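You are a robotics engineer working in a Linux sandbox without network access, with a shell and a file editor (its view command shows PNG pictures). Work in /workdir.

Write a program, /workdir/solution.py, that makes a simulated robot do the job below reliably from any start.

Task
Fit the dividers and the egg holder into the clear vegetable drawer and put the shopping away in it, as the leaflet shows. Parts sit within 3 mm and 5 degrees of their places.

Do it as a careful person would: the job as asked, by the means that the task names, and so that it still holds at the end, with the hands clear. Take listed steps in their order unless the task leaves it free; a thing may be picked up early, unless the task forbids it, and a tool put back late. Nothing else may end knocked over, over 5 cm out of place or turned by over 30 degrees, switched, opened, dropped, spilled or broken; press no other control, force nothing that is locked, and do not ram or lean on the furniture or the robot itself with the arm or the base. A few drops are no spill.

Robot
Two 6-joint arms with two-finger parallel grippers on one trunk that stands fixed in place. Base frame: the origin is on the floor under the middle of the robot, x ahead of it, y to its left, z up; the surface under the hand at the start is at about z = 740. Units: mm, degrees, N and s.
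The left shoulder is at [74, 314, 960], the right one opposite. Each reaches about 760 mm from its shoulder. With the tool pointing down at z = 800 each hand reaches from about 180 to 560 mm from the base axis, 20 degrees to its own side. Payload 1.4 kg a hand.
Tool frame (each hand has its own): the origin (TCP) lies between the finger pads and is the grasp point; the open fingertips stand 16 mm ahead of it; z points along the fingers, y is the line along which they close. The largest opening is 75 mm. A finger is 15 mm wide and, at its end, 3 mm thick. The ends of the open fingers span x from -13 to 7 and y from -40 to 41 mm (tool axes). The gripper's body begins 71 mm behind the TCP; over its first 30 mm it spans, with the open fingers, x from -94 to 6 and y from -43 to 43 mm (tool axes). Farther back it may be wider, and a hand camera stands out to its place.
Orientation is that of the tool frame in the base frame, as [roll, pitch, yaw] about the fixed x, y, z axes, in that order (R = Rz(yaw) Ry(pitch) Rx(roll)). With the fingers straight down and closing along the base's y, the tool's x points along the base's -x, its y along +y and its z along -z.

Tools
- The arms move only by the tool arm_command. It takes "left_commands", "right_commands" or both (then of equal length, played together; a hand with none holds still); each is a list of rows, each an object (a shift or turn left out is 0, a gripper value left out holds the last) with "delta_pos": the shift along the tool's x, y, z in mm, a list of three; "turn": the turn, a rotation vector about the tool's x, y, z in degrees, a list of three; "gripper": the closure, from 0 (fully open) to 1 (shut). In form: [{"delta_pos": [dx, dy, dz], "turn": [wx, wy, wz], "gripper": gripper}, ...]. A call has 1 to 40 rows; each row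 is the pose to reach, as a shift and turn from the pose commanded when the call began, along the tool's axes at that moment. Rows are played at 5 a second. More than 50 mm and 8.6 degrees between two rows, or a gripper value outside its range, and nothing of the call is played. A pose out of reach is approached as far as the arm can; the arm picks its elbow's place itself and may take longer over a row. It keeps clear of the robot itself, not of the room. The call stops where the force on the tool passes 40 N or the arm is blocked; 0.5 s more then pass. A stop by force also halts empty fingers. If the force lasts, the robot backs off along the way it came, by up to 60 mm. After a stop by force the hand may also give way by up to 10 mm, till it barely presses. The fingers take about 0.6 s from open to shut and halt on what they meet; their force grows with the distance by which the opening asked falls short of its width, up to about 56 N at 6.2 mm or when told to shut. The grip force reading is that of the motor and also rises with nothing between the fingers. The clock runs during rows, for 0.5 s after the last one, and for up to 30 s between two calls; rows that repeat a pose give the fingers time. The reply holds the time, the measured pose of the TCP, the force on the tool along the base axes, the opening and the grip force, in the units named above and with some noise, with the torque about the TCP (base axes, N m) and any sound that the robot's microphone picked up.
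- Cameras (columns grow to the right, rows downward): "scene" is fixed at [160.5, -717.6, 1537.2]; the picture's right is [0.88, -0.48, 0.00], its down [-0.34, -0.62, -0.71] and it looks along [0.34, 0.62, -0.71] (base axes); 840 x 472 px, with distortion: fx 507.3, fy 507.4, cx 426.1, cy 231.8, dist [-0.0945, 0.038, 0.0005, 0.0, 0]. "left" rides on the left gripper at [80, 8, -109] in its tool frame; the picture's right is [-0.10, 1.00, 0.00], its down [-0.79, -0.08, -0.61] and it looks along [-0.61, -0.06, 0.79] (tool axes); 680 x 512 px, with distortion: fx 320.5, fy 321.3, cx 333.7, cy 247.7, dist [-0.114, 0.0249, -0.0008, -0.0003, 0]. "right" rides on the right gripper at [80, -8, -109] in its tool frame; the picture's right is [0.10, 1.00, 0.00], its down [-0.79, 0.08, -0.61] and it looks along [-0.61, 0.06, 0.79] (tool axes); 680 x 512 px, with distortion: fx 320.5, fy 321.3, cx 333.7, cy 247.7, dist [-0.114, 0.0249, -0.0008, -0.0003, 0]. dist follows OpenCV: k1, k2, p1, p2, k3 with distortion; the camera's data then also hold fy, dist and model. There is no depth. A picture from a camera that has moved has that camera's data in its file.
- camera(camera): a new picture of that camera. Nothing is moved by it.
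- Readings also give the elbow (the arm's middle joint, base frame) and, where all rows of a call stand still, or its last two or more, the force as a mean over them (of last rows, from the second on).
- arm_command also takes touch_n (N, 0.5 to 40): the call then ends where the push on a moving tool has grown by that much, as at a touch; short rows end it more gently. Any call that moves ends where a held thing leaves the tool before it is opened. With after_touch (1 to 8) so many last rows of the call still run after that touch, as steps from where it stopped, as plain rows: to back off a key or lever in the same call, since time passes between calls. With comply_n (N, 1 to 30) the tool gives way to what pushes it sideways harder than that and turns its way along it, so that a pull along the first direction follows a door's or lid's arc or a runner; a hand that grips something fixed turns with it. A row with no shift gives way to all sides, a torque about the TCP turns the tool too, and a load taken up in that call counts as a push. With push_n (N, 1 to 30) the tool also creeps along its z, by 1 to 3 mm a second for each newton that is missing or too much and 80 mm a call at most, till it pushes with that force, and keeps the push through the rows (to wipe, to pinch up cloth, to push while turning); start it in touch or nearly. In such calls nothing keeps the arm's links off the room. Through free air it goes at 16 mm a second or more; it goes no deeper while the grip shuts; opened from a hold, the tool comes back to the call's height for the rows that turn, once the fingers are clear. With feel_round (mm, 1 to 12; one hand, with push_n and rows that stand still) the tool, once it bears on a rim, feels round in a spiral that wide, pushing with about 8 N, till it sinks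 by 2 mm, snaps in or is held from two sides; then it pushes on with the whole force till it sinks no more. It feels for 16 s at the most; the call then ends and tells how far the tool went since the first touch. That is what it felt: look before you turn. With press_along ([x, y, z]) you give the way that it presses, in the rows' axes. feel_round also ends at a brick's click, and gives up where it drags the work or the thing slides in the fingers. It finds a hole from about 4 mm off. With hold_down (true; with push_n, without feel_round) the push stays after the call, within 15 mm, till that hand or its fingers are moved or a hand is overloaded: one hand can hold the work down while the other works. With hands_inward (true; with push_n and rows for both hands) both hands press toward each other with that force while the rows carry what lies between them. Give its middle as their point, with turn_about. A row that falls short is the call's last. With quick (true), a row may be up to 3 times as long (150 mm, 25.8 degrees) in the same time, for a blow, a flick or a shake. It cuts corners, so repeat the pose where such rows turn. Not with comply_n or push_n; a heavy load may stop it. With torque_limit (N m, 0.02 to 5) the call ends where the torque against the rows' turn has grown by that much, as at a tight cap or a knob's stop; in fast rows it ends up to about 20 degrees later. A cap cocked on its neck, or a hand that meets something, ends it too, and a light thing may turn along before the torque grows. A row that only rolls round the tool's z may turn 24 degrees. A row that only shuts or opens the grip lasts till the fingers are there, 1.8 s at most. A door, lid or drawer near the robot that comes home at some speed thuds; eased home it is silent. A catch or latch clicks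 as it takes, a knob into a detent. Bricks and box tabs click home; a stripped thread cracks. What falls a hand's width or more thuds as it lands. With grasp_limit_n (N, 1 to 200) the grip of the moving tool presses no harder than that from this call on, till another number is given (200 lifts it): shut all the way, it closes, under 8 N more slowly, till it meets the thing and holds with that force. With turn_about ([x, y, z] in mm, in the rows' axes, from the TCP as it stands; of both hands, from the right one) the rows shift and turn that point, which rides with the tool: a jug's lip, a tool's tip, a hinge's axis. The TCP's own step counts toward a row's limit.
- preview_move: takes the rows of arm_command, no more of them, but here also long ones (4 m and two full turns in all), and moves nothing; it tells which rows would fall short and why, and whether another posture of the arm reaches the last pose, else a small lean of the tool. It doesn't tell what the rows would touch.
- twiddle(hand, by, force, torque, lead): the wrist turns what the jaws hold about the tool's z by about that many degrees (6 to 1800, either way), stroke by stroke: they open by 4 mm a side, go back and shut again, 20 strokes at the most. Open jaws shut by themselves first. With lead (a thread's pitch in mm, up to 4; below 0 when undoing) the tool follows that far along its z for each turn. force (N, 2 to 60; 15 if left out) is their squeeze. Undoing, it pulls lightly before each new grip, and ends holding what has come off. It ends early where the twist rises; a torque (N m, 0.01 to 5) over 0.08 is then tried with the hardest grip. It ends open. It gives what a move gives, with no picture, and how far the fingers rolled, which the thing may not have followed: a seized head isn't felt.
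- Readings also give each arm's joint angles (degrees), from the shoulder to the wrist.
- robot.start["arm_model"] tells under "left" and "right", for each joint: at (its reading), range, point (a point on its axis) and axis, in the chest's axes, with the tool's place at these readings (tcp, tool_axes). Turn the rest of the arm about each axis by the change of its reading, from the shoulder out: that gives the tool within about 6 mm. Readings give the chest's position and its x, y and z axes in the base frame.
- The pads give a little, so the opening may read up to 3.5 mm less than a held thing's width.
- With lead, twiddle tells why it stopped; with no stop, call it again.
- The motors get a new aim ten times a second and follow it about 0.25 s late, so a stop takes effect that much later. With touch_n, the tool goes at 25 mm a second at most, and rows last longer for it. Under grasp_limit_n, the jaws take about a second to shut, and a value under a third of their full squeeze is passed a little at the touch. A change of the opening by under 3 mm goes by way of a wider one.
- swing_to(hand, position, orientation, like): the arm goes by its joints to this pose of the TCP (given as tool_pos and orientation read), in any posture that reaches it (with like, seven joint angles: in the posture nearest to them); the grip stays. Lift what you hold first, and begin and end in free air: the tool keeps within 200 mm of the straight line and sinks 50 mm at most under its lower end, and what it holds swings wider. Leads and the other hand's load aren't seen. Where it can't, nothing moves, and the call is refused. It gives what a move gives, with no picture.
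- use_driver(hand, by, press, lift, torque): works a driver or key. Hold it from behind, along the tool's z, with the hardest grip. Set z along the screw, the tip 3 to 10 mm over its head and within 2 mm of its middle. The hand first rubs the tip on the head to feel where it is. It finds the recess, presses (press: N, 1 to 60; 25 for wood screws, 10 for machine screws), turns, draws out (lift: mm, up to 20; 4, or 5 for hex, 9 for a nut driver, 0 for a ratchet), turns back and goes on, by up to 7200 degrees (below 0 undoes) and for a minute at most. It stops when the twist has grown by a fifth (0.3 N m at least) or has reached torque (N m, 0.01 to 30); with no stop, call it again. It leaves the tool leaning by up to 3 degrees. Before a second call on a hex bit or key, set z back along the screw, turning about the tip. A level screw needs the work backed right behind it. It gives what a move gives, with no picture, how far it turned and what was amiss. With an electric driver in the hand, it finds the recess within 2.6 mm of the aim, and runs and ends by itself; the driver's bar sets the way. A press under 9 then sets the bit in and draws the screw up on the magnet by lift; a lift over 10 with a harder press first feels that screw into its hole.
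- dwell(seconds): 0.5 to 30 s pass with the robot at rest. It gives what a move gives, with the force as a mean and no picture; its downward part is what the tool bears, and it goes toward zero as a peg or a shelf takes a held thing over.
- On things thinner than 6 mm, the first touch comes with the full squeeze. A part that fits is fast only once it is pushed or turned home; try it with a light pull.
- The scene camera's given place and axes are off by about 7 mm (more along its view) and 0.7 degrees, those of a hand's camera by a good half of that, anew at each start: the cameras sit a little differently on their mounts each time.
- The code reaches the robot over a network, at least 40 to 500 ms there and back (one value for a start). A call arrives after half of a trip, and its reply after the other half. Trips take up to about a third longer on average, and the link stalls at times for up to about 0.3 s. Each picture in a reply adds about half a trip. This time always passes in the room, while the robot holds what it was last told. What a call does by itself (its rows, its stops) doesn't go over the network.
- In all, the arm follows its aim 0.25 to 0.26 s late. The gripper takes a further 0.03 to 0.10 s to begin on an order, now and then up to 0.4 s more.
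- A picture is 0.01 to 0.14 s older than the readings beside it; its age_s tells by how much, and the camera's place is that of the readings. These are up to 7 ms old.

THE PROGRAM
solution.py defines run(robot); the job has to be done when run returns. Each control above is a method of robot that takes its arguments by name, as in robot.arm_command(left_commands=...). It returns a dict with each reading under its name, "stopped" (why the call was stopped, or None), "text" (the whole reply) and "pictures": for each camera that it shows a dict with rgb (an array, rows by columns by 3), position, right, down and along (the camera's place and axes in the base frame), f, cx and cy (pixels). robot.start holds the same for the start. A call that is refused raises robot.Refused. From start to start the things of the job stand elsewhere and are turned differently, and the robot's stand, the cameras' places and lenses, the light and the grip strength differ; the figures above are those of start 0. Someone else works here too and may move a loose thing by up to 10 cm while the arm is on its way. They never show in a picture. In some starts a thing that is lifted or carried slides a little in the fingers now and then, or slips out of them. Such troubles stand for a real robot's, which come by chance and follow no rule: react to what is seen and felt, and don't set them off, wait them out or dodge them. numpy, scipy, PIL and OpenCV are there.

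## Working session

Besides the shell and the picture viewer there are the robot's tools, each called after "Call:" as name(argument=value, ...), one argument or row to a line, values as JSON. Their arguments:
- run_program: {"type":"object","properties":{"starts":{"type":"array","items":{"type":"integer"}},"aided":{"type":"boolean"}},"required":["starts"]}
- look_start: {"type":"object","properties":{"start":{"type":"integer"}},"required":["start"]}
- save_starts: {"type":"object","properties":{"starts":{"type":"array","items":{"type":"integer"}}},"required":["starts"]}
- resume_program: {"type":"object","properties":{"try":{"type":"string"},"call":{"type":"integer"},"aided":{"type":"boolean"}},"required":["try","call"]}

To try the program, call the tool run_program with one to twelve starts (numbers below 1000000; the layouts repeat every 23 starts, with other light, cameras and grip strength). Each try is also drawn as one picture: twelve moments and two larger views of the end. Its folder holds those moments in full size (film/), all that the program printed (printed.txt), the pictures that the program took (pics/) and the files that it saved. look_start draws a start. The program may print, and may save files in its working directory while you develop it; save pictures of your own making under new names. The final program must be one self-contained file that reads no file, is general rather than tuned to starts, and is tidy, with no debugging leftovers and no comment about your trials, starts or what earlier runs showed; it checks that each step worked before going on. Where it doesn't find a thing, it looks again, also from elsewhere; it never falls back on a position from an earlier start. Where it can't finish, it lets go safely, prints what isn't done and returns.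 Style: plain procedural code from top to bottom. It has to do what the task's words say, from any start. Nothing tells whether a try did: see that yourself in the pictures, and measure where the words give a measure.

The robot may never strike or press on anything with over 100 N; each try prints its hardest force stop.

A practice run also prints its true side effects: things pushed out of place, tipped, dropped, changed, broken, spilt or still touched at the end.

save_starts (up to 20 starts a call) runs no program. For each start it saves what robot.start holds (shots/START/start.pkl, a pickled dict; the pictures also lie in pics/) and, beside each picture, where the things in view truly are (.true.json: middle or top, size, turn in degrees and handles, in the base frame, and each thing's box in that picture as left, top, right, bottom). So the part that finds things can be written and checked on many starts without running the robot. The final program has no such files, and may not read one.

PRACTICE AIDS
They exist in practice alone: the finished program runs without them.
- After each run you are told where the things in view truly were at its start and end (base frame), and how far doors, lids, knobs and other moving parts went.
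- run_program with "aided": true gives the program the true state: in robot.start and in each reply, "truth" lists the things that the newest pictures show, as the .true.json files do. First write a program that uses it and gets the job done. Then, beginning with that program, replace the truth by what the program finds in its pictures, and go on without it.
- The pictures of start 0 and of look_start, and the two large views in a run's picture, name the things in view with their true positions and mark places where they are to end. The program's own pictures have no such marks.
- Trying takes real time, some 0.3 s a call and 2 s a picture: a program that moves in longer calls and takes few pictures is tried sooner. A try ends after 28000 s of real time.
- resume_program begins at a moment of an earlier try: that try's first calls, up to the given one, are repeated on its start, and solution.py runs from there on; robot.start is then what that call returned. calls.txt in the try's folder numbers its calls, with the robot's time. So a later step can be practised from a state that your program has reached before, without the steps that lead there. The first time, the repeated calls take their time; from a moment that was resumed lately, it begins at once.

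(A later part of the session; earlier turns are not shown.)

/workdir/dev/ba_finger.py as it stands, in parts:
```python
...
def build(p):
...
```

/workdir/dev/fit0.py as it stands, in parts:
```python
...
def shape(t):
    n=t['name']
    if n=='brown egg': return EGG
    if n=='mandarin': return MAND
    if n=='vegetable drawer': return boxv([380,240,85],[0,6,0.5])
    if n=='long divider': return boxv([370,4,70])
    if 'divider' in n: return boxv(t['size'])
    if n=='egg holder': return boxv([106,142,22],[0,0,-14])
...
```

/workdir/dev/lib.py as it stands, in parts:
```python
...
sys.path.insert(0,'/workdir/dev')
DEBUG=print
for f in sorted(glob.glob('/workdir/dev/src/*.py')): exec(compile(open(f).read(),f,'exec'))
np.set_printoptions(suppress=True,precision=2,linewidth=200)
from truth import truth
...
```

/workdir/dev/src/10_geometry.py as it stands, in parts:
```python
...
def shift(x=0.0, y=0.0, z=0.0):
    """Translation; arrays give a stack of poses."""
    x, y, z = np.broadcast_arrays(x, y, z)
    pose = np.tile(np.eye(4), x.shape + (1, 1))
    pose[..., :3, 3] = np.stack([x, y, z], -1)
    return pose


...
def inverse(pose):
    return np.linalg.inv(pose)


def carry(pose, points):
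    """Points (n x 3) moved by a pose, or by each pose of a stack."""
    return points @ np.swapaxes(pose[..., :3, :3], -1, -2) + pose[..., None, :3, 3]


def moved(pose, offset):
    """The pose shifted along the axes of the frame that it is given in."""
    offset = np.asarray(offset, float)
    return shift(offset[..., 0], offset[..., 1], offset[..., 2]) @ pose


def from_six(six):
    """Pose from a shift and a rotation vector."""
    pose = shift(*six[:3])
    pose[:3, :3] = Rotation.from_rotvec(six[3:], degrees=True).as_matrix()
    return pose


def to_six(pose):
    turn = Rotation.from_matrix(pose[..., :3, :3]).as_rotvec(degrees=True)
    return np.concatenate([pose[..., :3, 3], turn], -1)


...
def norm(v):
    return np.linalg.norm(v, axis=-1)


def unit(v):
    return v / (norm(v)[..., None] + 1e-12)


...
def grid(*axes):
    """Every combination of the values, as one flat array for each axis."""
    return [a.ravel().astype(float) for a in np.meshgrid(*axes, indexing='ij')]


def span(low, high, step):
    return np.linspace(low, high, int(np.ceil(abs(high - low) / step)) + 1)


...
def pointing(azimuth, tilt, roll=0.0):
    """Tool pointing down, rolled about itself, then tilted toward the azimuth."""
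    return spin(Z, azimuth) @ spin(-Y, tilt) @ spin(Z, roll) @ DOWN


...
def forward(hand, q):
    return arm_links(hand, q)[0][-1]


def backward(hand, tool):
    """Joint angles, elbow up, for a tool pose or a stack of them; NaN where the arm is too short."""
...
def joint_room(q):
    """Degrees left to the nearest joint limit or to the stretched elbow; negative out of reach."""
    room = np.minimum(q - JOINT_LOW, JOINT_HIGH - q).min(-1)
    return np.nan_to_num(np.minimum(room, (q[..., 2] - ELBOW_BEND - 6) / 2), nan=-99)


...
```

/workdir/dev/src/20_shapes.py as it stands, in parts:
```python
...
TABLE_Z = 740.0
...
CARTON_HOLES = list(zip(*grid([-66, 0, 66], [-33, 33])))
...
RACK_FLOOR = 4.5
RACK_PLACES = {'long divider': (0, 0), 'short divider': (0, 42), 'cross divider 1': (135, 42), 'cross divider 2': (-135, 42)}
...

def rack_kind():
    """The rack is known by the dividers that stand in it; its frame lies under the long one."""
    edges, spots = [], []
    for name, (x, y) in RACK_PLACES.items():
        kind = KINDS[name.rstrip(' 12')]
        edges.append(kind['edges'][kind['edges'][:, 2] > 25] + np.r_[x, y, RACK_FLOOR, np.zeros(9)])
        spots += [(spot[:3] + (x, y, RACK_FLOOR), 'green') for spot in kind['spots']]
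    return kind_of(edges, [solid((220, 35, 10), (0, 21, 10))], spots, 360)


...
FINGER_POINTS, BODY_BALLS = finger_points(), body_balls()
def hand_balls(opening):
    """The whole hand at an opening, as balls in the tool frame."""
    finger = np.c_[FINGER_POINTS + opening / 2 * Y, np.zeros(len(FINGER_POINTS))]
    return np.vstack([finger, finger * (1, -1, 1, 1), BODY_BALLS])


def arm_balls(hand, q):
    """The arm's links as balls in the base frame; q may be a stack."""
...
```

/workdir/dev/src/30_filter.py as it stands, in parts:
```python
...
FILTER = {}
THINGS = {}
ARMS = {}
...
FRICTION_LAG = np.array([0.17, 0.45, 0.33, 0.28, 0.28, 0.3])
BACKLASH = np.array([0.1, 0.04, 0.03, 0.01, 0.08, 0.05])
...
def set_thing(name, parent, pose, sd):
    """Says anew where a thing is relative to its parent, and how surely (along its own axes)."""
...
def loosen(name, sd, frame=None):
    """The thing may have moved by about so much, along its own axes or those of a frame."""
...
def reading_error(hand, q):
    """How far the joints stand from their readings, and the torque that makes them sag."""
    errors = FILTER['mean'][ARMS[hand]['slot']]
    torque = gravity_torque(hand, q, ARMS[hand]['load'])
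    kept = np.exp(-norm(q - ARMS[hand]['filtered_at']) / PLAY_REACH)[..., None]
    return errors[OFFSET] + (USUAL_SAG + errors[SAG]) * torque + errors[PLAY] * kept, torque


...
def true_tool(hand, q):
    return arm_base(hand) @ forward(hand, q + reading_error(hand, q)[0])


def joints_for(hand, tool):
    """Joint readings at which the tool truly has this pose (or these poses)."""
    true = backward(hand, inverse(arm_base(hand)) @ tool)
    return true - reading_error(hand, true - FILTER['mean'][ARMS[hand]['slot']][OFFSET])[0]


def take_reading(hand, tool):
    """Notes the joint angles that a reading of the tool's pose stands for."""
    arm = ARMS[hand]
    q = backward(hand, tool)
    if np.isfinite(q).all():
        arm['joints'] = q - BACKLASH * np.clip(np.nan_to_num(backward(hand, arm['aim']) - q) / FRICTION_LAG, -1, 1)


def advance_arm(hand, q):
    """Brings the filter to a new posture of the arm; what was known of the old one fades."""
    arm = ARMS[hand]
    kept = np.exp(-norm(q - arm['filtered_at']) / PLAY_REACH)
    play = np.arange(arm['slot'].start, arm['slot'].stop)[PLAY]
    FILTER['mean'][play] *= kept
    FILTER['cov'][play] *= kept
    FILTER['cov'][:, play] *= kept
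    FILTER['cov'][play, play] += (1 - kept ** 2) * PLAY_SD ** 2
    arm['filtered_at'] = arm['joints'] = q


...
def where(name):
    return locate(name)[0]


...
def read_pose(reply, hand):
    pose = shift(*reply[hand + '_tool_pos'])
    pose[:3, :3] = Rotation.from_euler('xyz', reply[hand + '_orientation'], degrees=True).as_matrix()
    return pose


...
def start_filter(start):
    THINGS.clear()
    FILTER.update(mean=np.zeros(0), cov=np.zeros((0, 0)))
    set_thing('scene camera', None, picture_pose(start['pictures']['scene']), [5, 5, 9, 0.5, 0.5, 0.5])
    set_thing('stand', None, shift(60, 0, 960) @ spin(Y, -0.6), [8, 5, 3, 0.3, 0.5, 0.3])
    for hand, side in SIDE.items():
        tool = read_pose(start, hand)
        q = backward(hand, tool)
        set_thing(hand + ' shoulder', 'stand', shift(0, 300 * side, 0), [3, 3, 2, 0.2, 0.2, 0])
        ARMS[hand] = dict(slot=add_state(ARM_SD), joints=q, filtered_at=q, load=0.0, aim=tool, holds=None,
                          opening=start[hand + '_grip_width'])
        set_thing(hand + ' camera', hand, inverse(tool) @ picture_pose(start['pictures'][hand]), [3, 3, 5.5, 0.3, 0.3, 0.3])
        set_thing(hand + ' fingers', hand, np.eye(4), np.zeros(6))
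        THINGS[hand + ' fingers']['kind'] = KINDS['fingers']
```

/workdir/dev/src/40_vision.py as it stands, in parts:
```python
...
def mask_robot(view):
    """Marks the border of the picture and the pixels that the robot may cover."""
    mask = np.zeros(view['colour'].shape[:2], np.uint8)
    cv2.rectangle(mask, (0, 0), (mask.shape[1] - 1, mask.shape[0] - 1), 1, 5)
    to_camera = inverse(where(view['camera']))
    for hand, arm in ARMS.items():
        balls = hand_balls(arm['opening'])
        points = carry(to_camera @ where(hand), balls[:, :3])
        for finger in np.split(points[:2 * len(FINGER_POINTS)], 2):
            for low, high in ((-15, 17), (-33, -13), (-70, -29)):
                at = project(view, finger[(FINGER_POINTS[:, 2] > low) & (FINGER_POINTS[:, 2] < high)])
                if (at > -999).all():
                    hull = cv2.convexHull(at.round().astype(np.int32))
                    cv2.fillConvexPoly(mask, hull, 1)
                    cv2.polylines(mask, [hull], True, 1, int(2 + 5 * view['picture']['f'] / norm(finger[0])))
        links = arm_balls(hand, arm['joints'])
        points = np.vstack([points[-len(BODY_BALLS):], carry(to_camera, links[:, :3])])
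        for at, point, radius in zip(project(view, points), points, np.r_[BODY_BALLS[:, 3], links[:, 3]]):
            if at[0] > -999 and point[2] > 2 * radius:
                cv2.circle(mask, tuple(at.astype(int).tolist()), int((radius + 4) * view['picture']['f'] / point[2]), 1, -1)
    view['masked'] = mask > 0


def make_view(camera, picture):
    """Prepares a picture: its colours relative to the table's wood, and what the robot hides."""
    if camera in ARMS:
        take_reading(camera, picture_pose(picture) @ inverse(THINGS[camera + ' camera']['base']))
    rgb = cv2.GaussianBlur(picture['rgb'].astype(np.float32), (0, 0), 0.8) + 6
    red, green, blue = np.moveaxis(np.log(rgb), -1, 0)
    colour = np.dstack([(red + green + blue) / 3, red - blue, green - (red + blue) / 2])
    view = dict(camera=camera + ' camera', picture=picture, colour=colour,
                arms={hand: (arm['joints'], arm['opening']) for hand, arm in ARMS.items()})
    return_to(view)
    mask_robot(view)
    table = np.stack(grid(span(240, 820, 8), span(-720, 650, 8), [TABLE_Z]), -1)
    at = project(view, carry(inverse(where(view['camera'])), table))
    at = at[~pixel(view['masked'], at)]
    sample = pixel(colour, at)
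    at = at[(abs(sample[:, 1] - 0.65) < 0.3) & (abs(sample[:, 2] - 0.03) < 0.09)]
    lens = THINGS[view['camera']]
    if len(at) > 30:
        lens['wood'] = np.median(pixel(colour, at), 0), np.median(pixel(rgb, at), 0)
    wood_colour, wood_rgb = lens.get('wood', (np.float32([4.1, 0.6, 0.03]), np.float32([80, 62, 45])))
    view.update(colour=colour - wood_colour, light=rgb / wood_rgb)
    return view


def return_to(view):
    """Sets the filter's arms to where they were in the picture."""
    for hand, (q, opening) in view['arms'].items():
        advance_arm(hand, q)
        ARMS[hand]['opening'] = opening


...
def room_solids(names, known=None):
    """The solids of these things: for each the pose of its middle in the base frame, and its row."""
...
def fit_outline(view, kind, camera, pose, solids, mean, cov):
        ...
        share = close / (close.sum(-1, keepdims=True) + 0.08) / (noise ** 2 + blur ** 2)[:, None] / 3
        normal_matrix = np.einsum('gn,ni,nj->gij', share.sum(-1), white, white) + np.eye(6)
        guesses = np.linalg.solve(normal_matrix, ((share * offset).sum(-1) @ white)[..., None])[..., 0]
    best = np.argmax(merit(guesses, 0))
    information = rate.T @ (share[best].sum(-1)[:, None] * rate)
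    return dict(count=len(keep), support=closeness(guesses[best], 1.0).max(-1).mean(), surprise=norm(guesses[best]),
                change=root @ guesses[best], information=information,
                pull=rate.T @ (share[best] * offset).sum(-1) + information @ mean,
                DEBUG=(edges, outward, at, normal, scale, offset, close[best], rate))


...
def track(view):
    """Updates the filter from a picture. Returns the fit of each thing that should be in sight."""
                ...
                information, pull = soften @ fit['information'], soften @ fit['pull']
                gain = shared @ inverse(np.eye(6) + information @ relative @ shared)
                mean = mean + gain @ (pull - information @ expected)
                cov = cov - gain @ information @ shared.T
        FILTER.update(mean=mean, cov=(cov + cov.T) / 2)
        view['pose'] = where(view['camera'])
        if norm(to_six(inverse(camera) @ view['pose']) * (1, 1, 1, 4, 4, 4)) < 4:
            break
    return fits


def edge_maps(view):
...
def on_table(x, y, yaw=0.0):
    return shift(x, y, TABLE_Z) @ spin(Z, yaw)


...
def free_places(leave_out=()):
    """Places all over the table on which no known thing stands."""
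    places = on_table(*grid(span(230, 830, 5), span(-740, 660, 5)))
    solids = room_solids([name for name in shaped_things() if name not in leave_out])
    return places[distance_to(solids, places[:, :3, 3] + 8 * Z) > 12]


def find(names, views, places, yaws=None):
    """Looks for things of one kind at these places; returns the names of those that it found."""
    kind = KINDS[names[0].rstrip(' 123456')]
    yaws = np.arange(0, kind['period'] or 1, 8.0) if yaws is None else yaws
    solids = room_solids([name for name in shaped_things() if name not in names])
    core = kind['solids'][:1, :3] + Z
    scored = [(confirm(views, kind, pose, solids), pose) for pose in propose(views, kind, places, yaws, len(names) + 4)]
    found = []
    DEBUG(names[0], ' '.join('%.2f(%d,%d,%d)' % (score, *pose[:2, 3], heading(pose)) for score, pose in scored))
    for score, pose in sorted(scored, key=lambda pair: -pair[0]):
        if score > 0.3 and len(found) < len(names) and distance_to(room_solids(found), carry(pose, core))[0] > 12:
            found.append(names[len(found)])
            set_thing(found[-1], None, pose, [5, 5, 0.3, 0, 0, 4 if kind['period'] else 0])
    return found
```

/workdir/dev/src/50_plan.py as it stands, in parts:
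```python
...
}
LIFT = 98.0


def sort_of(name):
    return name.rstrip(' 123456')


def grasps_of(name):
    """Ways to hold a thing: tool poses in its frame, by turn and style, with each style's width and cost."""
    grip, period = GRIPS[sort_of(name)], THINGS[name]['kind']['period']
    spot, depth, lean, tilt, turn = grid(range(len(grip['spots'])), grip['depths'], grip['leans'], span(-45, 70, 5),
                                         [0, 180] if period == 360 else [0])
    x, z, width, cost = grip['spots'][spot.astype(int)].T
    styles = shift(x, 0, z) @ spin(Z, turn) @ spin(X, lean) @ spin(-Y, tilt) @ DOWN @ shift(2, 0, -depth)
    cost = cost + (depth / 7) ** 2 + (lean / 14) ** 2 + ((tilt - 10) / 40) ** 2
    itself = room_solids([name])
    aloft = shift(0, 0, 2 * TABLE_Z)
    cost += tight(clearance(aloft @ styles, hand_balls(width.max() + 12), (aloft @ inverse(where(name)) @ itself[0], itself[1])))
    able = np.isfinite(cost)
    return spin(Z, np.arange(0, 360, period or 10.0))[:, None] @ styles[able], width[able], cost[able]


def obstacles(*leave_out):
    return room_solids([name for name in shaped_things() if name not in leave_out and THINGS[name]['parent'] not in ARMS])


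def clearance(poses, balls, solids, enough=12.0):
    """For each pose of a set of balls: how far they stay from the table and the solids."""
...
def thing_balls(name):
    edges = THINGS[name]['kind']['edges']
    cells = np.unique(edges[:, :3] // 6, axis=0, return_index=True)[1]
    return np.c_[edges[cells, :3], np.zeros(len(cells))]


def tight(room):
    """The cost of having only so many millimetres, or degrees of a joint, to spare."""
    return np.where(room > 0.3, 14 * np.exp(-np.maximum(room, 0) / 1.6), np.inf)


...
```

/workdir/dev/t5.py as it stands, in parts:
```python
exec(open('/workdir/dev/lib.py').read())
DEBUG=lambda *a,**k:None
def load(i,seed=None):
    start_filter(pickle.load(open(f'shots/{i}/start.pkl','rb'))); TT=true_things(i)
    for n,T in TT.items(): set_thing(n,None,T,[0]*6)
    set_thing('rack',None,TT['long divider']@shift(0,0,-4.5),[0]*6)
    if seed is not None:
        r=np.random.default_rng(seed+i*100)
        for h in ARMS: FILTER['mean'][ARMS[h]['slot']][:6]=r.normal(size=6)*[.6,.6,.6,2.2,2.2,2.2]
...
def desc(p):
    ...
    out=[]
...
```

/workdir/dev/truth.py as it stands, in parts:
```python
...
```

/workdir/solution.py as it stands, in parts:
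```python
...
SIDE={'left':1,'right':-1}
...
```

```bash
cd /workdir; python3 - <<'EOF'
p='dev/src/50_plan.py'; s=open(p).read()
old=s[s.index("    itself = room_solids([name])"):s.index("    able = np.isfinite(cost)")]
s=s.replace(old,'''    aloft = shift(0, 0, 2 * TABLE_Z)
    solids = THINGS[name]['kind']['solids']
    itself = aloft @ shift(*solids[:, :3].T), solids
    for across in np.unique(width):
        shut, ajar = (clearance(aloft @ styles[width == across], hand_balls(across + gap), itself) for gap in (2, 14))
        cost[width == across] += np.where(shut > 0.5, tight(ajar), np.inf)
''')
s+='''

def robot_balls(hand, q=None):
    """A whole arm and its hand as balls in the base frame, for one posture or a stack."""
    q = ARMS[hand]['joints'] if q is None else q
    balls = hand_balls(ARMS[hand]['opening'])
    balls = np.vstack([balls[:-len(BODY_BALLS):8] + (0, 0, 0, 4), BODY_BALLS[::2] + (0, 0, 0, 3), BODY_BALLS[-2:]])
    held = ARMS[hand]['holds']
    if held:
        carried = thing_balls(held)[::2]
        balls = np.vstack([balls, np.c_[carry(inverse(where(hand)) @ where(held), carried[:, :3]), carried[:, 3] + 2]])
    points = carry(true_tool(hand, q), balls[:, :3])
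    return np.concatenate([np.concatenate([points, np.broadcast_to(balls[:, 3:], points.shape[:-1] + (1,))], -1),
                           arm_balls(hand, q)], -2)


def free_room(hand, q, others):
    """For a stack of postures: the room to the table, the things and other balls (the other arm)."""
    balls = robot_balls(hand, q)
    room = clearance(np.tile(np.eye(4), (len(q), 1, 1)), balls, obstacles(), 40)
    for other in others[::2]:
        room = np.minimum(room, (norm(balls[..., :3] - other[:3]) - balls[..., 3]).min(1) - other[3] - 15)
    return room


def between(hand, start, end, step):
    """Joint angles after start up to end, with the tool moving at most step mm and step / 5 degrees."""
    tools = forward(hand, np.linspace(start, end, 11))
    six = to_six(inverse(tools[:-1]) @ tools[1:])
    longest = 10 * max(norm(six[:, :3]).max(), 5 * norm(six[:, 3:]).max())
    return np.linspace(start, end, int(longest / step) + 2)[1:]


def ways_up(hand, q):
    """The posture itself and postures above it, some drawn toward the shoulder."""
    tool = true_tool(hand, q)
    inward = unit((SHOULDER[hand] - tool[:3, 3]) * (1, 1, 0))
    up, back = grid([40, 90, 150, 220], [0, 40, 100, 180])
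    raised = joints_for(hand, moved(tool, up[:, None] * Z + back[:, None] * inward))
    return np.vstack([q, raised[joint_room(raised) > 2]])


def route(hand, end):
    """Joint angles to pass on a short free way to a posture; None where there is none."""
    start, others = ARMS[hand]['joints'], robot_balls(OTHER[hand])
    ends = true_tool(hand, np.array([start, end]))[:, :3, 3]
    at_ends = free_room(hand, np.array([start, end]), others)
    checked = {}

    def shortfall(a, b):
        if (key := (a.tobytes(), b.tobytes())) not in checked:
            q = between(hand, a, b, 15)
            wanted = (np.minimum(at_ends, 10) - 2 + 0.25 * norm(true_tool(hand, q)[:, None, :3, 3] - ends)).min(1)
            checked[key] = (np.minimum(wanted, 25) - free_room(hand, q, others)).max()
        return checked[key]

    paths = [np.array([start, a, b, end]) for a in ways_up(hand, start) for b in ways_up(hand, end)]
    paths.sort(key=lambda path: norm(np.diff(path, axis=0) * (1, 1, 1, 0.5, 0.3, 0.2)).sum())
    for slack in (0, 6):
        for path in paths:
            if all(shortfall(path[k], path[k + 1]) <= slack for k in (0, 2, 1)):
                return path[1:]
    return None


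def viewpoint(hand, point, distance, others, turn=0.0):
    """A posture from which the hand's camera sees a point from about that far, or None.
    turn: how far to the side of the line from the shoulder it should look."""
    radial = np.degrees(np.arctan2(*(point - SHOULDER[hand])[1::-1]))
    far, steep, aside = grid(distance * np.array([0.85, 1, 1.2, 1.45, 1.8]), span(6, 62, 8), span(-75, 75, 15))
    camera = (inverse(where(hand)) @ where(hand + ' camera'))[:3, 3]
    eyes = point - far[:, None] * pointing(radial + aside, steep)[:, :3, 2]
    q = joints_for(hand, moved(pointing(radial + aside, steep - 17) @ shift(*-camera), eyes))
    cost = 8 * abs(np.log(far / distance)) + ((steep - 28) / 20) ** 2 + ((aside - turn) / 40) ** 2 + tight(joint_room(q) / 3 - 1)
    best = np.argsort(cost)[:150]
    best = best[np.isfinite(cost[best])]
    if len(best) == 0:
        return None
    sight = unit(eyes[best] - point)
    blocked = clearance(np.eye(4)[None].repeat(len(best), 0), np.concatenate(
        [point + sight[:, None] * span(45, 150, 3)[:, None], np.zeros((len(best), 36, 1))], -1), obstacles()) < 0
    cost = cost[best] + 3 * blocked + tight(free_room(hand, q[best], others) / 3 - 6)
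    return q[best[np.argmin(cost)]] if np.isfinite(cost.min()) else None
'''
open(p,'w').write(s)
p='dev/src/30_filter.py'; s=open(p).read()
s=s.replace("""        arm['joints'] = q - BACKLASH * np.clip(np.nan_to_num(backward(hand, arm['aim']) - q) / FRICTION_LAG, -1, 1)
""","""        advance_arm(hand, q - BACKLASH * np.clip(np.nan_to_num(backward(hand, arm['aim']) - q) / FRICTION_LAG, -1, 1))
""")
s=s.replace("arm['filtered_at']","arm['joints']").replace("ARMS[hand]['filtered_at']","ARMS[hand]['joints']").replace("arm['joints'] = arm['joints'] = q","arm['joints'] = q")
s=s.replace("""joints=q, filtered_at=q, load=0.0, aim=tool, holds=None,
                          opening=start[hand + '_grip_width'])""","""joints=q, aim=tool, droop=np.zeros(6), way=np.zeros(6),
                          opening=start[hand + '_grip_width'], holds=None, load=0.0)""")
open(p,'w').write(s)
p='dev/src/40_vision.py'; s=open(p).read()
s=s.replace("""                arms={hand: (arm['joints'], arm['opening']) for hand, arm in ARMS.items()})
    return_to(view)
""","""                arms=postures(), pose=where(camera + ' camera'))
""")
s=s.replace('''def return_to(view):
    """Sets the filter's arms to where they were in the picture."""
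    for hand, (q, opening) in view['arms'].items():
''','''def postures():
    return {hand: (arm['joints'], arm['opening']) for hand, arm in ARMS.items()}


def return_to(arms):
    """Sets the filter's arms to postures that they once had."""
    for hand, (q, opening) in arms.items():
''')
s=s.replace("""    return_to(view)
    hand = THINGS""","""    now = postures()
    return_to(view['arms'])
    hand = THINGS""")
s=s.replace("""            break
    return fits
""","""            break
    return_to(now)
    return fits
""")
s=s.replace("name.rstrip(' 123456')","sort_of(name)").replace("names[0].rstrip(' 123456')","sort_of(names[0])")
open(p,'w').write(s)
p='dev/src/30_filter.py'; s=open(p).read()
s=s.replace("name.rstrip(' 123456')","sort_of(name)")
open(p,'w').write(s)
p='dev/src/50_plan.py'; s=open(p).read()
s=s.replace('''def sort_of(name):
    return name.rstrip(' 123456')


''','').replace("LIFT = 98.0\n","")
open(p,'w').write(s)
p='dev/src/20_shapes.py'; s=open(p).read()
s=s.replace('''def rack_kind():''','''def sort_of(name):
    """Things of one kind are told apart by a number after its name."""
    return name.rstrip(' 123456')


def rack_kind():''').replace("KINDS[name.rstrip(' 12')]","KINDS[sort_of(name)]")
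open(p,'w').write(s)
EOF
cat > dev/src/60_motion.py <<'EOF'
# ---------------------------------------------------------------- moving

class Setback(Exception):
    """A step did not work out."""


def note(reply):
    for hand, arm in ARMS.items():
        take_reading(hand, read_pose(reply, hand))
        arm['opening'] = reply[hand + '_grip_width']


def play(robot, hand, tools, gripper=None, **options):
    """Sends poses, as they are to be commanded, to one arm."""
    arm = ARMS[hand]
    rows = [dict(delta_pos=six[:3].tolist(), turn=six[3:].tolist()) for six in to_six(inverse(arm['aim']) @ tools)]
    if gripper is not None:
        rows = [dict(row, gripper=gripper) for row in rows]
    reply = robot.arm_command(**{hand + '_commands': rows}, **options)
    arm['aim'] = tools[-1]
    DEBUG_PLAY(hand, tools, gripper, options, reply)
    if reply['stopped']:
        arm['aim'] = read_pose(reply, hand)
        note(reply)
        raise Setback('the %s arm stopped: %s' % (hand, reply['stopped']))
    note(reply)


def follow(robot, hand, path, step):
    """Moves through joint angles. Each motor's aim leads by what friction and the load hold back."""
    arm = ARMS[hand]
    rows, last = [backward(hand, arm['aim'])], arm['joints']
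    for q in path:
        arm['way'] = np.where(abs(q - last) > 0.03, np.sign(q - last), arm['way'])
        aim = q + arm['droop'] + (FRICTION_LAG + BACKLASH) * arm['way']
        rows.extend(between(hand, rows[-1], np.clip(aim, JOINT_LOW + (0, 0, 16, 0, 0, 0), JOINT_HIGH), step))
        last = q
    tools = forward(hand, np.array(rows[1:] + rows[-1:]))
    for start in range(0, len(tools), 16):
        play(robot, hand, tools[start:start + 16])
    DEBUG_MOVE(hand, path, step)


def travel(robot, hand, q):
    """Goes to a posture through free air."""
    path = route(hand, q)
    if path is None:
        raise Setback('no free way for the %s arm' % hand)
    follow(robot, hand, path, 28 if ARMS[hand]['holds'] else 40)
    ARMS[hand]['droop'] += 0.5 * np.clip(q - ARMS[hand]['joints'], -0.5, 0.5)


def miss(hand, tool):
    """How far the hand is from a pose, in mm; a degree counts as two."""
    return norm(to_six(inverse(tool) @ where(hand)) * (1, 1, 1, 2, 2, 2))


def glide(robot, hand, tool, step=12.0):
    """Moves the hand straight to a pose."""
    start = where(hand)
    six = to_six(inverse(start) @ tool)
    shares = np.linspace(0, 1, int(max(norm(six[:3]), 5 * norm(six[3:])) / step) + 2)[1:]
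    path = joints_for(hand, start @ np.array([from_six(share * six) for share in shares]))
    if not np.isfinite(path).all():
        raise Setback('out of reach for the %s arm' % hand)
    follow(robot, hand, path, step + 10)
    return path[-1]


def settle(robot, hand, tool, tolerance, step=12.0):
    """Glides to a pose in free air and corrects till the readings agree with it."""
    for _ in range(3):
        q = glide(robot, hand, tool, step)
        ARMS[hand]['droop'] += 0.6 * np.clip(q - ARMS[hand]['joints'], -0.4, 0.4)
        if miss(hand, tool) < tolerance:
            break


def set_fingers(robot, hand, opening, force=200):
    """Opens or shuts the fingers and waits till they stand still."""
    for _ in range(4):
        before = ARMS[hand]['opening']
        play(robot, hand, np.array([ARMS[hand]['aim']] * 2), 1 - opening / FULL_OPEN, grasp_limit_n=force)
        if min(abs(ARMS[hand]['opening'] - before), abs(ARMS[hand]['opening'] - opening)) < 0.4:
            break


def park(robot, hand):
    q = joints_for(hand, moved(pointing(70.0 * SIDE[hand], 15.0), (150, 560 * SIDE[hand], 1020)))
    if norm(q - ARMS[hand]['joints']) > 10:
        travel(robot, hand, q)


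def take_view(robot, camera):
    reply = robot.camera(camera=camera)
    view = make_view(camera, reply['pictures'][camera])
    DEBUG_VIEW(view, reply)
    return view
EOF
cat > dev/src/70_job.py <<'EOF'
# ---------------------------------------------------------------- finding everything

SHOPPING = {'egg': 6, 'mandarin': 4, 'rice cake': 2, 'radish': 1, 'bottle': 2}
# Where the left hand looks at the table from (x, y, z, azimuth, tilt); the right one mirrors it.
LOOKOUTS = [(300, 560, 980, 15, 0), (300, 260, 980, 0, 0), (340, 60, 1000, -25, 10), (480, 90, 1020, -25, 24),
            (470, 120, 980, -75, 22), (540, 360, 1000, 0, 25), (400, 400, 980, 10, 10), (460, 500, 1000, 45, 18)]


def all_named(sort):
    return ['%s %d' % (sort, k + 1) for k in range(SHOPPING[sort])]


def sweep(robot, hand):
    """Pictures of this hand's half of the table."""
    views = []
    for x, y, z, azimuth, tilt in np.array(LOOKOUTS, float):
        travel(robot, hand, joints_for(hand, moved(pointing(azimuth * SIDE[hand], tilt), (x, y * SIDE[hand], z))))
        views.append(take_view(robot, hand))
    park(robot, hand)
    return views


def survey(robot):
    """Finds the things, and with them the errors of the cameras and arms."""
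    overview = [make_view('scene', robot.start['pictures']['scene'])]
    for hand in ARMS:
        park(robot, hand)
    overview.append(take_view(robot, 'scene'))
    views = sweep(robot, 'left') + sweep(robot, 'right')
    find(['drawer'], overview, on_table(*grid(span(400, 640, 6), span(-280, 200, 6))), span(-20, 20, 2.5))
    loosen('drawer', [8, 8, 0, 0, 0, 0])
    for view in overview + views:
        fits = track(view)
        DEBUG_FITS(view, fits)
    x, y = where('drawer')[:2, 3]
    find(['leaflet'], views, on_table(*grid(x + span(150, 280, 5), y + span(-130, 80, 6))), span(-14, 14, 2))
    find(['rack'], views, on_table(*grid(span(230, 450, 4), span(-300, 220, 8))), 90 + span(-15, 15, 1.5))
    for name, (x, y) in RACK_PLACES.items():
        set_thing(name, 'rack', shift(x, y, RACK_FLOOR), [1.5, 0.7, 0.3, 1, 0.2, 0.3])
    for names in (['egg holder'], ['carton'], *map(all_named, ['radish', 'rice cake', 'bottle', 'mandarin'])):
        find(names, views, free_places())
    for view in views:
        track(view)
    find(all_named('egg'), views, np.vstack([free_places(), where('carton') @ shift(*np.array(CARTON_HOLES).T, 11)]))
    for view in views:
        fits = track(view)
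        DEBUG_FITS(view, fits)


def run(robot):
    start_filter(robot.start)
    survey(robot)
    DEBUG_END()
EOF
cat > dev/debug.py <<'EOF'
import pickle as _pickle, time as _time
np.set_printoptions(suppress=True, precision=2, linewidth=220)
_LOG = dict(moves=[], plays=[], views=[], notes=[])
def DEBUG(*a, **k):
    if a and a[0] is not None: print(*a, **k)
def _state():
    return dict(mean=FILTER['mean'].copy(), cov=FILTER['cov'].astype(np.float32), arms={h: {k: (v.copy() if hasattr(v, 'copy') else v) for k, v in a.items()} for h, a in ARMS.items()},
                things={n: {k: v for k, v in t.items() if k != 'kind'} for n, t in THINGS.items()})
def DEBUG_PLAY(hand, tools, gripper, options, reply):
    _LOG['plays'].append(dict(hand=hand, tools=tools, gripper=gripper, options=options, reply={k: v for k, v in reply.items() if k not in ('pictures', 'truth')}))
    extra = [l for l in reply['text'].split('\n') if any(w in l.lower() for w in ('sound', 'thud', 'click', 'crack', 'short', 'heard'))]
    if reply['stopped'] or extra: print('   call', len(_LOG['plays']), 't', reply['time_s'], reply['stopped'], extra)
def DEBUG_MOVE(hand, path, step):
    a = ARMS[hand]
    _LOG['moves'].append(dict(hand=hand, path=np.array(path), step=step, q=a['joints'].copy(), aim=backward(hand, a['aim']), way=a['way'].copy(), droop=a['droop'].copy(), load=a['load'], play=len(_LOG['plays'])))
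def DEBUG_VIEW(view, reply):
    view['number'] = len(_LOG['views'])
    _LOG['views'].append(dict(camera=view['camera'], picture={k: v for k, v in view['picture'].items() if k != 'rgb'}, truth=reply.get('truth'), state=_state(), play=len(_LOG['plays'])))
def DEBUG_FITS(view, fits, only=None):
    print('  v%s %s:' % (view.get('number'), view['camera'][0]), ' '.join('%s%s=%.2f/%.1f/%d' % ('' if f['good'] else '!', n[:3] + n[-1], f['support'], f['surprise'], f['count']) for n, f in fits.items() if not f['good'] or only is None or n in only))
def DEBUG_END():
    _LOG['end'] = _state(); _LOG['poses'] = {n: where(n) for n in THINGS}
    _pickle.dump(_LOG, open('log.pkl', 'wb')); print('cpu %.0f s, calls %d, views %d' % (_time.process_time(), len(_LOG['plays']), len(_LOG['views'])))
EOF
cat > dev/build.py <<'EOF'
import glob,sys,re
parts=[open(f).read().rstrip('\n')+'\n' for f in sorted(glob.glob('/workdir/dev/src/*.py'))]
src='\n\n'.join(parts)
if 'final' in sys.argv:
    src=src.replace(",\n                DEBUG=(edges, outward, at, normal, scale, offset, close[best], rate))",")")
    src=''.join(l for l in src.splitlines(True) if 'DEBUG' not in l)
else:
    src+='\n\n'+open('/workdir/dev/debug.py').read()
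    for f in sys.argv[1:]: src+='\n\n'+open(f).read()
open('/workdir/solution.py','w').write(src); compile(src,'solution.py','exec'); print(len(src.splitlines()),'lines')
EOF
python3 - <<'EOF'
p='/workdir/dev/lib.py'; s=open(p).read()
s=s.replace("np.set_printoptions","exec(open('/workdir/dev/debug.py').read())\nnp.set_printoptions")
open(p,'w').write(s)
EOF
python3 dev/build.py
cat > dev/fake.py <<'EOF'
exec(open('/workdir/dev/lib.py').read())
s0=pickle.load(open('shots/0/start.pkl','rb')); start_filter(s0)
t=time.time()
for h in ARMS:
    q=joints_for(h, moved(pointing(70.0 * SIDE[h], 15.0), (150, 560 * SIDE[h], 1020))); p=route(h,q); print(h,p[-1],len(p)); advance_arm(h,q)
for h in ARMS:
  q0=ARMS[h]['joints']
  for x, y, z, azimuth, tilt in np.array(LOOKOUTS, float):
    q=joints_for(h, moved(pointing(azimuth * SIDE[h], tilt), (x, y * SIDE[h], z))); p=route(h,q); print(h,q,joint_room(q),p is not None and norm(np.diff(p,axis=0))); advance_arm(h,q)
  advance_arm(h,q0)
print(time.time()-t)
EOF
python3 dev/fake.py
```

```text
1371 lines
left [-70.43  -3.05  97.65  70.13  90.44  -0.56] 3
right [-70.43  -3.05  97.65  70.13  90.44  -0.56] 3
left [-43.66  27.15  70.76  82.02  90.42 -28.65] 5.9758096265593394 [57.29  0.  ]
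left [  7.96   3.44 101.39  75.45  89.92   7.96] 12.549278498694022 [74.49  0.  ]
left [39.81 22.54 71.97 75.67 92.18 14.66] 12.326362693530442 [47.9  0. ]
left [26.52 35.56 49.03 71.08 90.38  1.5 ] 14.634933119518351 [32.71  0.  ]
left [ 21.4   34.37  59.19  72.76  72.12 -51.46] 15.236140073477998 [57.2  0. ]
left [-7.57 37.01 51.69 66.19 86.86 -6.9 ] 15.967026293052555 [56.11  0.  ]
left [-16.05  18.7   82.03  69.33  89.11  -5.99] 18.670994400464906 [36.65  0.  ]
left [-26.04  35.47  52.74  74.45  96.05  18.01] 13.55243799224543 [43.46  0.  ]
right [-43.66  27.15  70.76  82.02  90.42 -28.65] 5.9758096265593394 [57.29  0.  ]
right [  7.96   3.44 101.39  75.45  89.92   7.96] 12.549278498694022 [74.49  0.  ]
right [39.81 22.54 71.97 75.67 92.18 14.66] 12.326362693530442 [47.9  0. ]
right [26.52 35.56 49.03 71.08 90.38  1.5 ] 14.634933119518351 [32.71  0.  ]
right [ 21.4   34.37  59.19  72.76  72.12 -51.46] 15.236140073477998 [57.2  0. ]
right [-7.57 37.01 51.69 66.19 86.86 -6.9 ] 15.967026293052555 [56.11  0.  ]
right [-16.05  18.7   82.03  69.33  89.11  -5.99] 18.670994400464906 [36.65  0.  ]
right [-26.04  35.47  52.74  74.45  96.05  18.01] 13.55243799224543 [43.46  0.  ]
0.3520183563232422
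```

```bash
cd /workdir; python3 - <<'EOF'
p='dev/debug.py'; s=open(p).read()
s=s.replace("""def DEBUG(*a, **k):
    if a and a[0] is not None: print(*a, **k)
""","""def DEBUG(*a, **k):
    if a and a[0] is not None:
        if '__OFFLINE__' in globals(): print(*a, **k)
        else:
            with open('debug.txt', 'a') as f: print(*a, **k, file=f)
""")
s=s.replace("if reply['stopped'] or extra: print(","if reply['stopped'] or extra: DEBUG(").replace("    print('  v%s","    DEBUG('  v%s")
open(p,'w').write(s)
p='dev/lib.py'; s=open(p).read()
s=s.replace("DEBUG=print","__OFFLINE__=1")
open(p,'w').write(s)
EOF
python3 dev/build.py
```

```text
1374 lines
```

Call:
run_program(
  starts=[0,1],
  aided=true,
)

```text
start 0: the program ran to its end; ended at 61 s after 38 calls; force stops 0; side effects: none; picture: runs/012_start0/film.png
truly, at the start (base frame, mm): vegetable drawer middle [522.0, 68.0, 782.0], turned -90.0 degrees; long divider middle [355.0, 47.0, 780.0], turned -89.0 degrees; cross divider middle [311.0, 181.0, 780.0], turned -89.0 degrees; cross divider middle [314.0, -89.0, 780.0], turned -89.0 degrees; short divider middle [313.0, 46.0, 780.0], turned -89.0 degrees; egg holder middle [443.0, 421.0, 765.0], turned 0.0 degrees; brown egg middle [546.0, 316.0, 779.0], turned -90.0 degrees; brown egg middle [545.0, 382.0, 779.0], turned -90.0 degrees; brown egg middle [589.0, 547.0, 768.0], turned 158.0 degrees; brown egg middle [708.0, 357.0, 768.0], turned 96.0 degrees; brown egg middle [717.0, 465.0, 768.0], turned -116.0 degrees; brown egg middle [511.0, 534.0, 768.0], turned -73.0 degrees; mandarin middle [682.0, -177.0, 760.0], turned -107.0 degrees; mandarin middle [713.0, -300.0, 760.0], turned -121.0 degrees; mandarin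 middle [571.0, -192.0, 760.0], turned 54.0 degrees; mandarin middle [617.0, -324.0, 760.0], turned 144.0 degrees
truly, at the end (base frame, mm): vegetable drawer middle [522.0, 68.0, 782.0], turned -90.0 degrees; long divider middle [355.0, 47.0, 780.0], turned -89.0 degrees; cross divider middle [311.0, 181.0, 780.0], turned -89.0 degrees; cross divider middle [314.0, -89.0, 780.0], turned -89.0 degrees; short divider middle [313.0, 46.0, 780.0], turned -89.0 degrees; egg holder middle [443.0, 421.0, 765.0], turned 0.0 degrees; brown egg middle [546.0, 316.0, 779.0], turned -90.0 degrees; brown egg middle [545.0, 382.0, 779.0], turned -90.0 degrees; brown egg middle [589.0, 547.0, 768.0], turned 158.0 degrees; brown egg middle [708.0, 357.0, 768.0], turned 96.0 degrees; brown egg middle [717.0, 465.0, 768.0], turned -116.0 degrees; brown egg middle [511.0, 534.0, 768.0], turned -73.0 degrees; mandarin middle [682.0, -177.0, 760.0], turned -107.0 degrees; mandarin middle [713.0, -300.0, 760.0], turned -121.0 degrees; mandarin middle [571.0, -192.0, 760.0], turned 54.0 degrees; mandarin middle [617.0, -324.0, 760.0], turned 144.0 degrees
cpu 21 s, calls 21, views 17

start 1: the program ran to its end; ended at 60 s after 38 calls; force stops 0; side effects: none; picture: runs/012_start1/film.png
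truly, at the start (base frame, mm): vegetable drawer middle [473.0, -38.0, 782.0], turned -90.0 degrees; long divider middle [289.0, -39.0, 780.0], turned -93.0 degrees; cross divider middle [253.0, 98.0, 780.0], turned -93.0 degrees; cross divider middle [240.0, -172.0, 780.0], turned -93.0 degrees; short divider middle [247.0, -37.0, 780.0], turned -93.0 degrees; egg holder middle [357.0, 304.0, 765.0], turned 174.0 degrees; brown egg middle [466.0, 222.0, 779.0], turned -92.0 degrees; brown egg middle [656.0, 318.0, 768.0], turned 91.0 degrees; brown egg middle [488.0, 442.0, 768.0], turned -142.0 degrees; brown egg middle [645.0, -31.0, 768.0], turned -1.0 degrees; brown egg middle [660.0, 250.0, 768.0], turned 121.0 degrees; brown egg middle [572.0, 436.0, 768.0], turned -32.0 degrees; mandarin middle [635.0, -541.0, 760.0], turned -63.0 degrees; mandarin middle [504.0, -565.0, 760.0], turned -158.0 degrees; mandarin middle [632.0, -298.0, 760.0], turned 65.0 degrees; mandarin middle [382.0, -472.0, 760.0], turned -167.0 degrees
truly, at the end (base frame, mm): vegetable drawer middle [473.0, -38.0, 782.0], turned -90.0 degrees; long divider middle [289.0, -39.0, 780.0], turned -93.0 degrees; cross divider middle [253.0, 98.0, 780.0], turned -93.0 degrees; cross divider middle [240.0, -172.0, 780.0], turned -93.0 degrees; short divider middle [247.0, -37.0, 780.0], turned -93.0 degrees; egg holder middle [357.0, 304.0, 765.0], turned 174.0 degrees; brown egg middle [466.0, 222.0, 779.0], turned -92.0 degrees; brown egg middle [656.0, 318.0, 768.0], turned 91.0 degrees; brown egg middle [488.0, 442.0, 768.0], turned -142.0 degrees; brown egg middle [645.0, -31.0, 768.0], turned -1.0 degrees; brown egg middle [660.0, 250.0, 768.0], turned 121.0 degrees; brown egg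 middle [572.0, 436.0, 768.0], turned -32.0 degrees; mandarin middle [635.0, -541.0, 760.0], turned -63.0 degrees; mandarin middle [504.0, -565.0, 760.0], turned -158.0 degrees; mandarin middle [632.0, -298.0, 760.0], turned 65.0 degrees; mandarin middle [382.0, -472.0, 760.0], turned -167.0 degrees
cpu 21 s, calls 21, views 17
```

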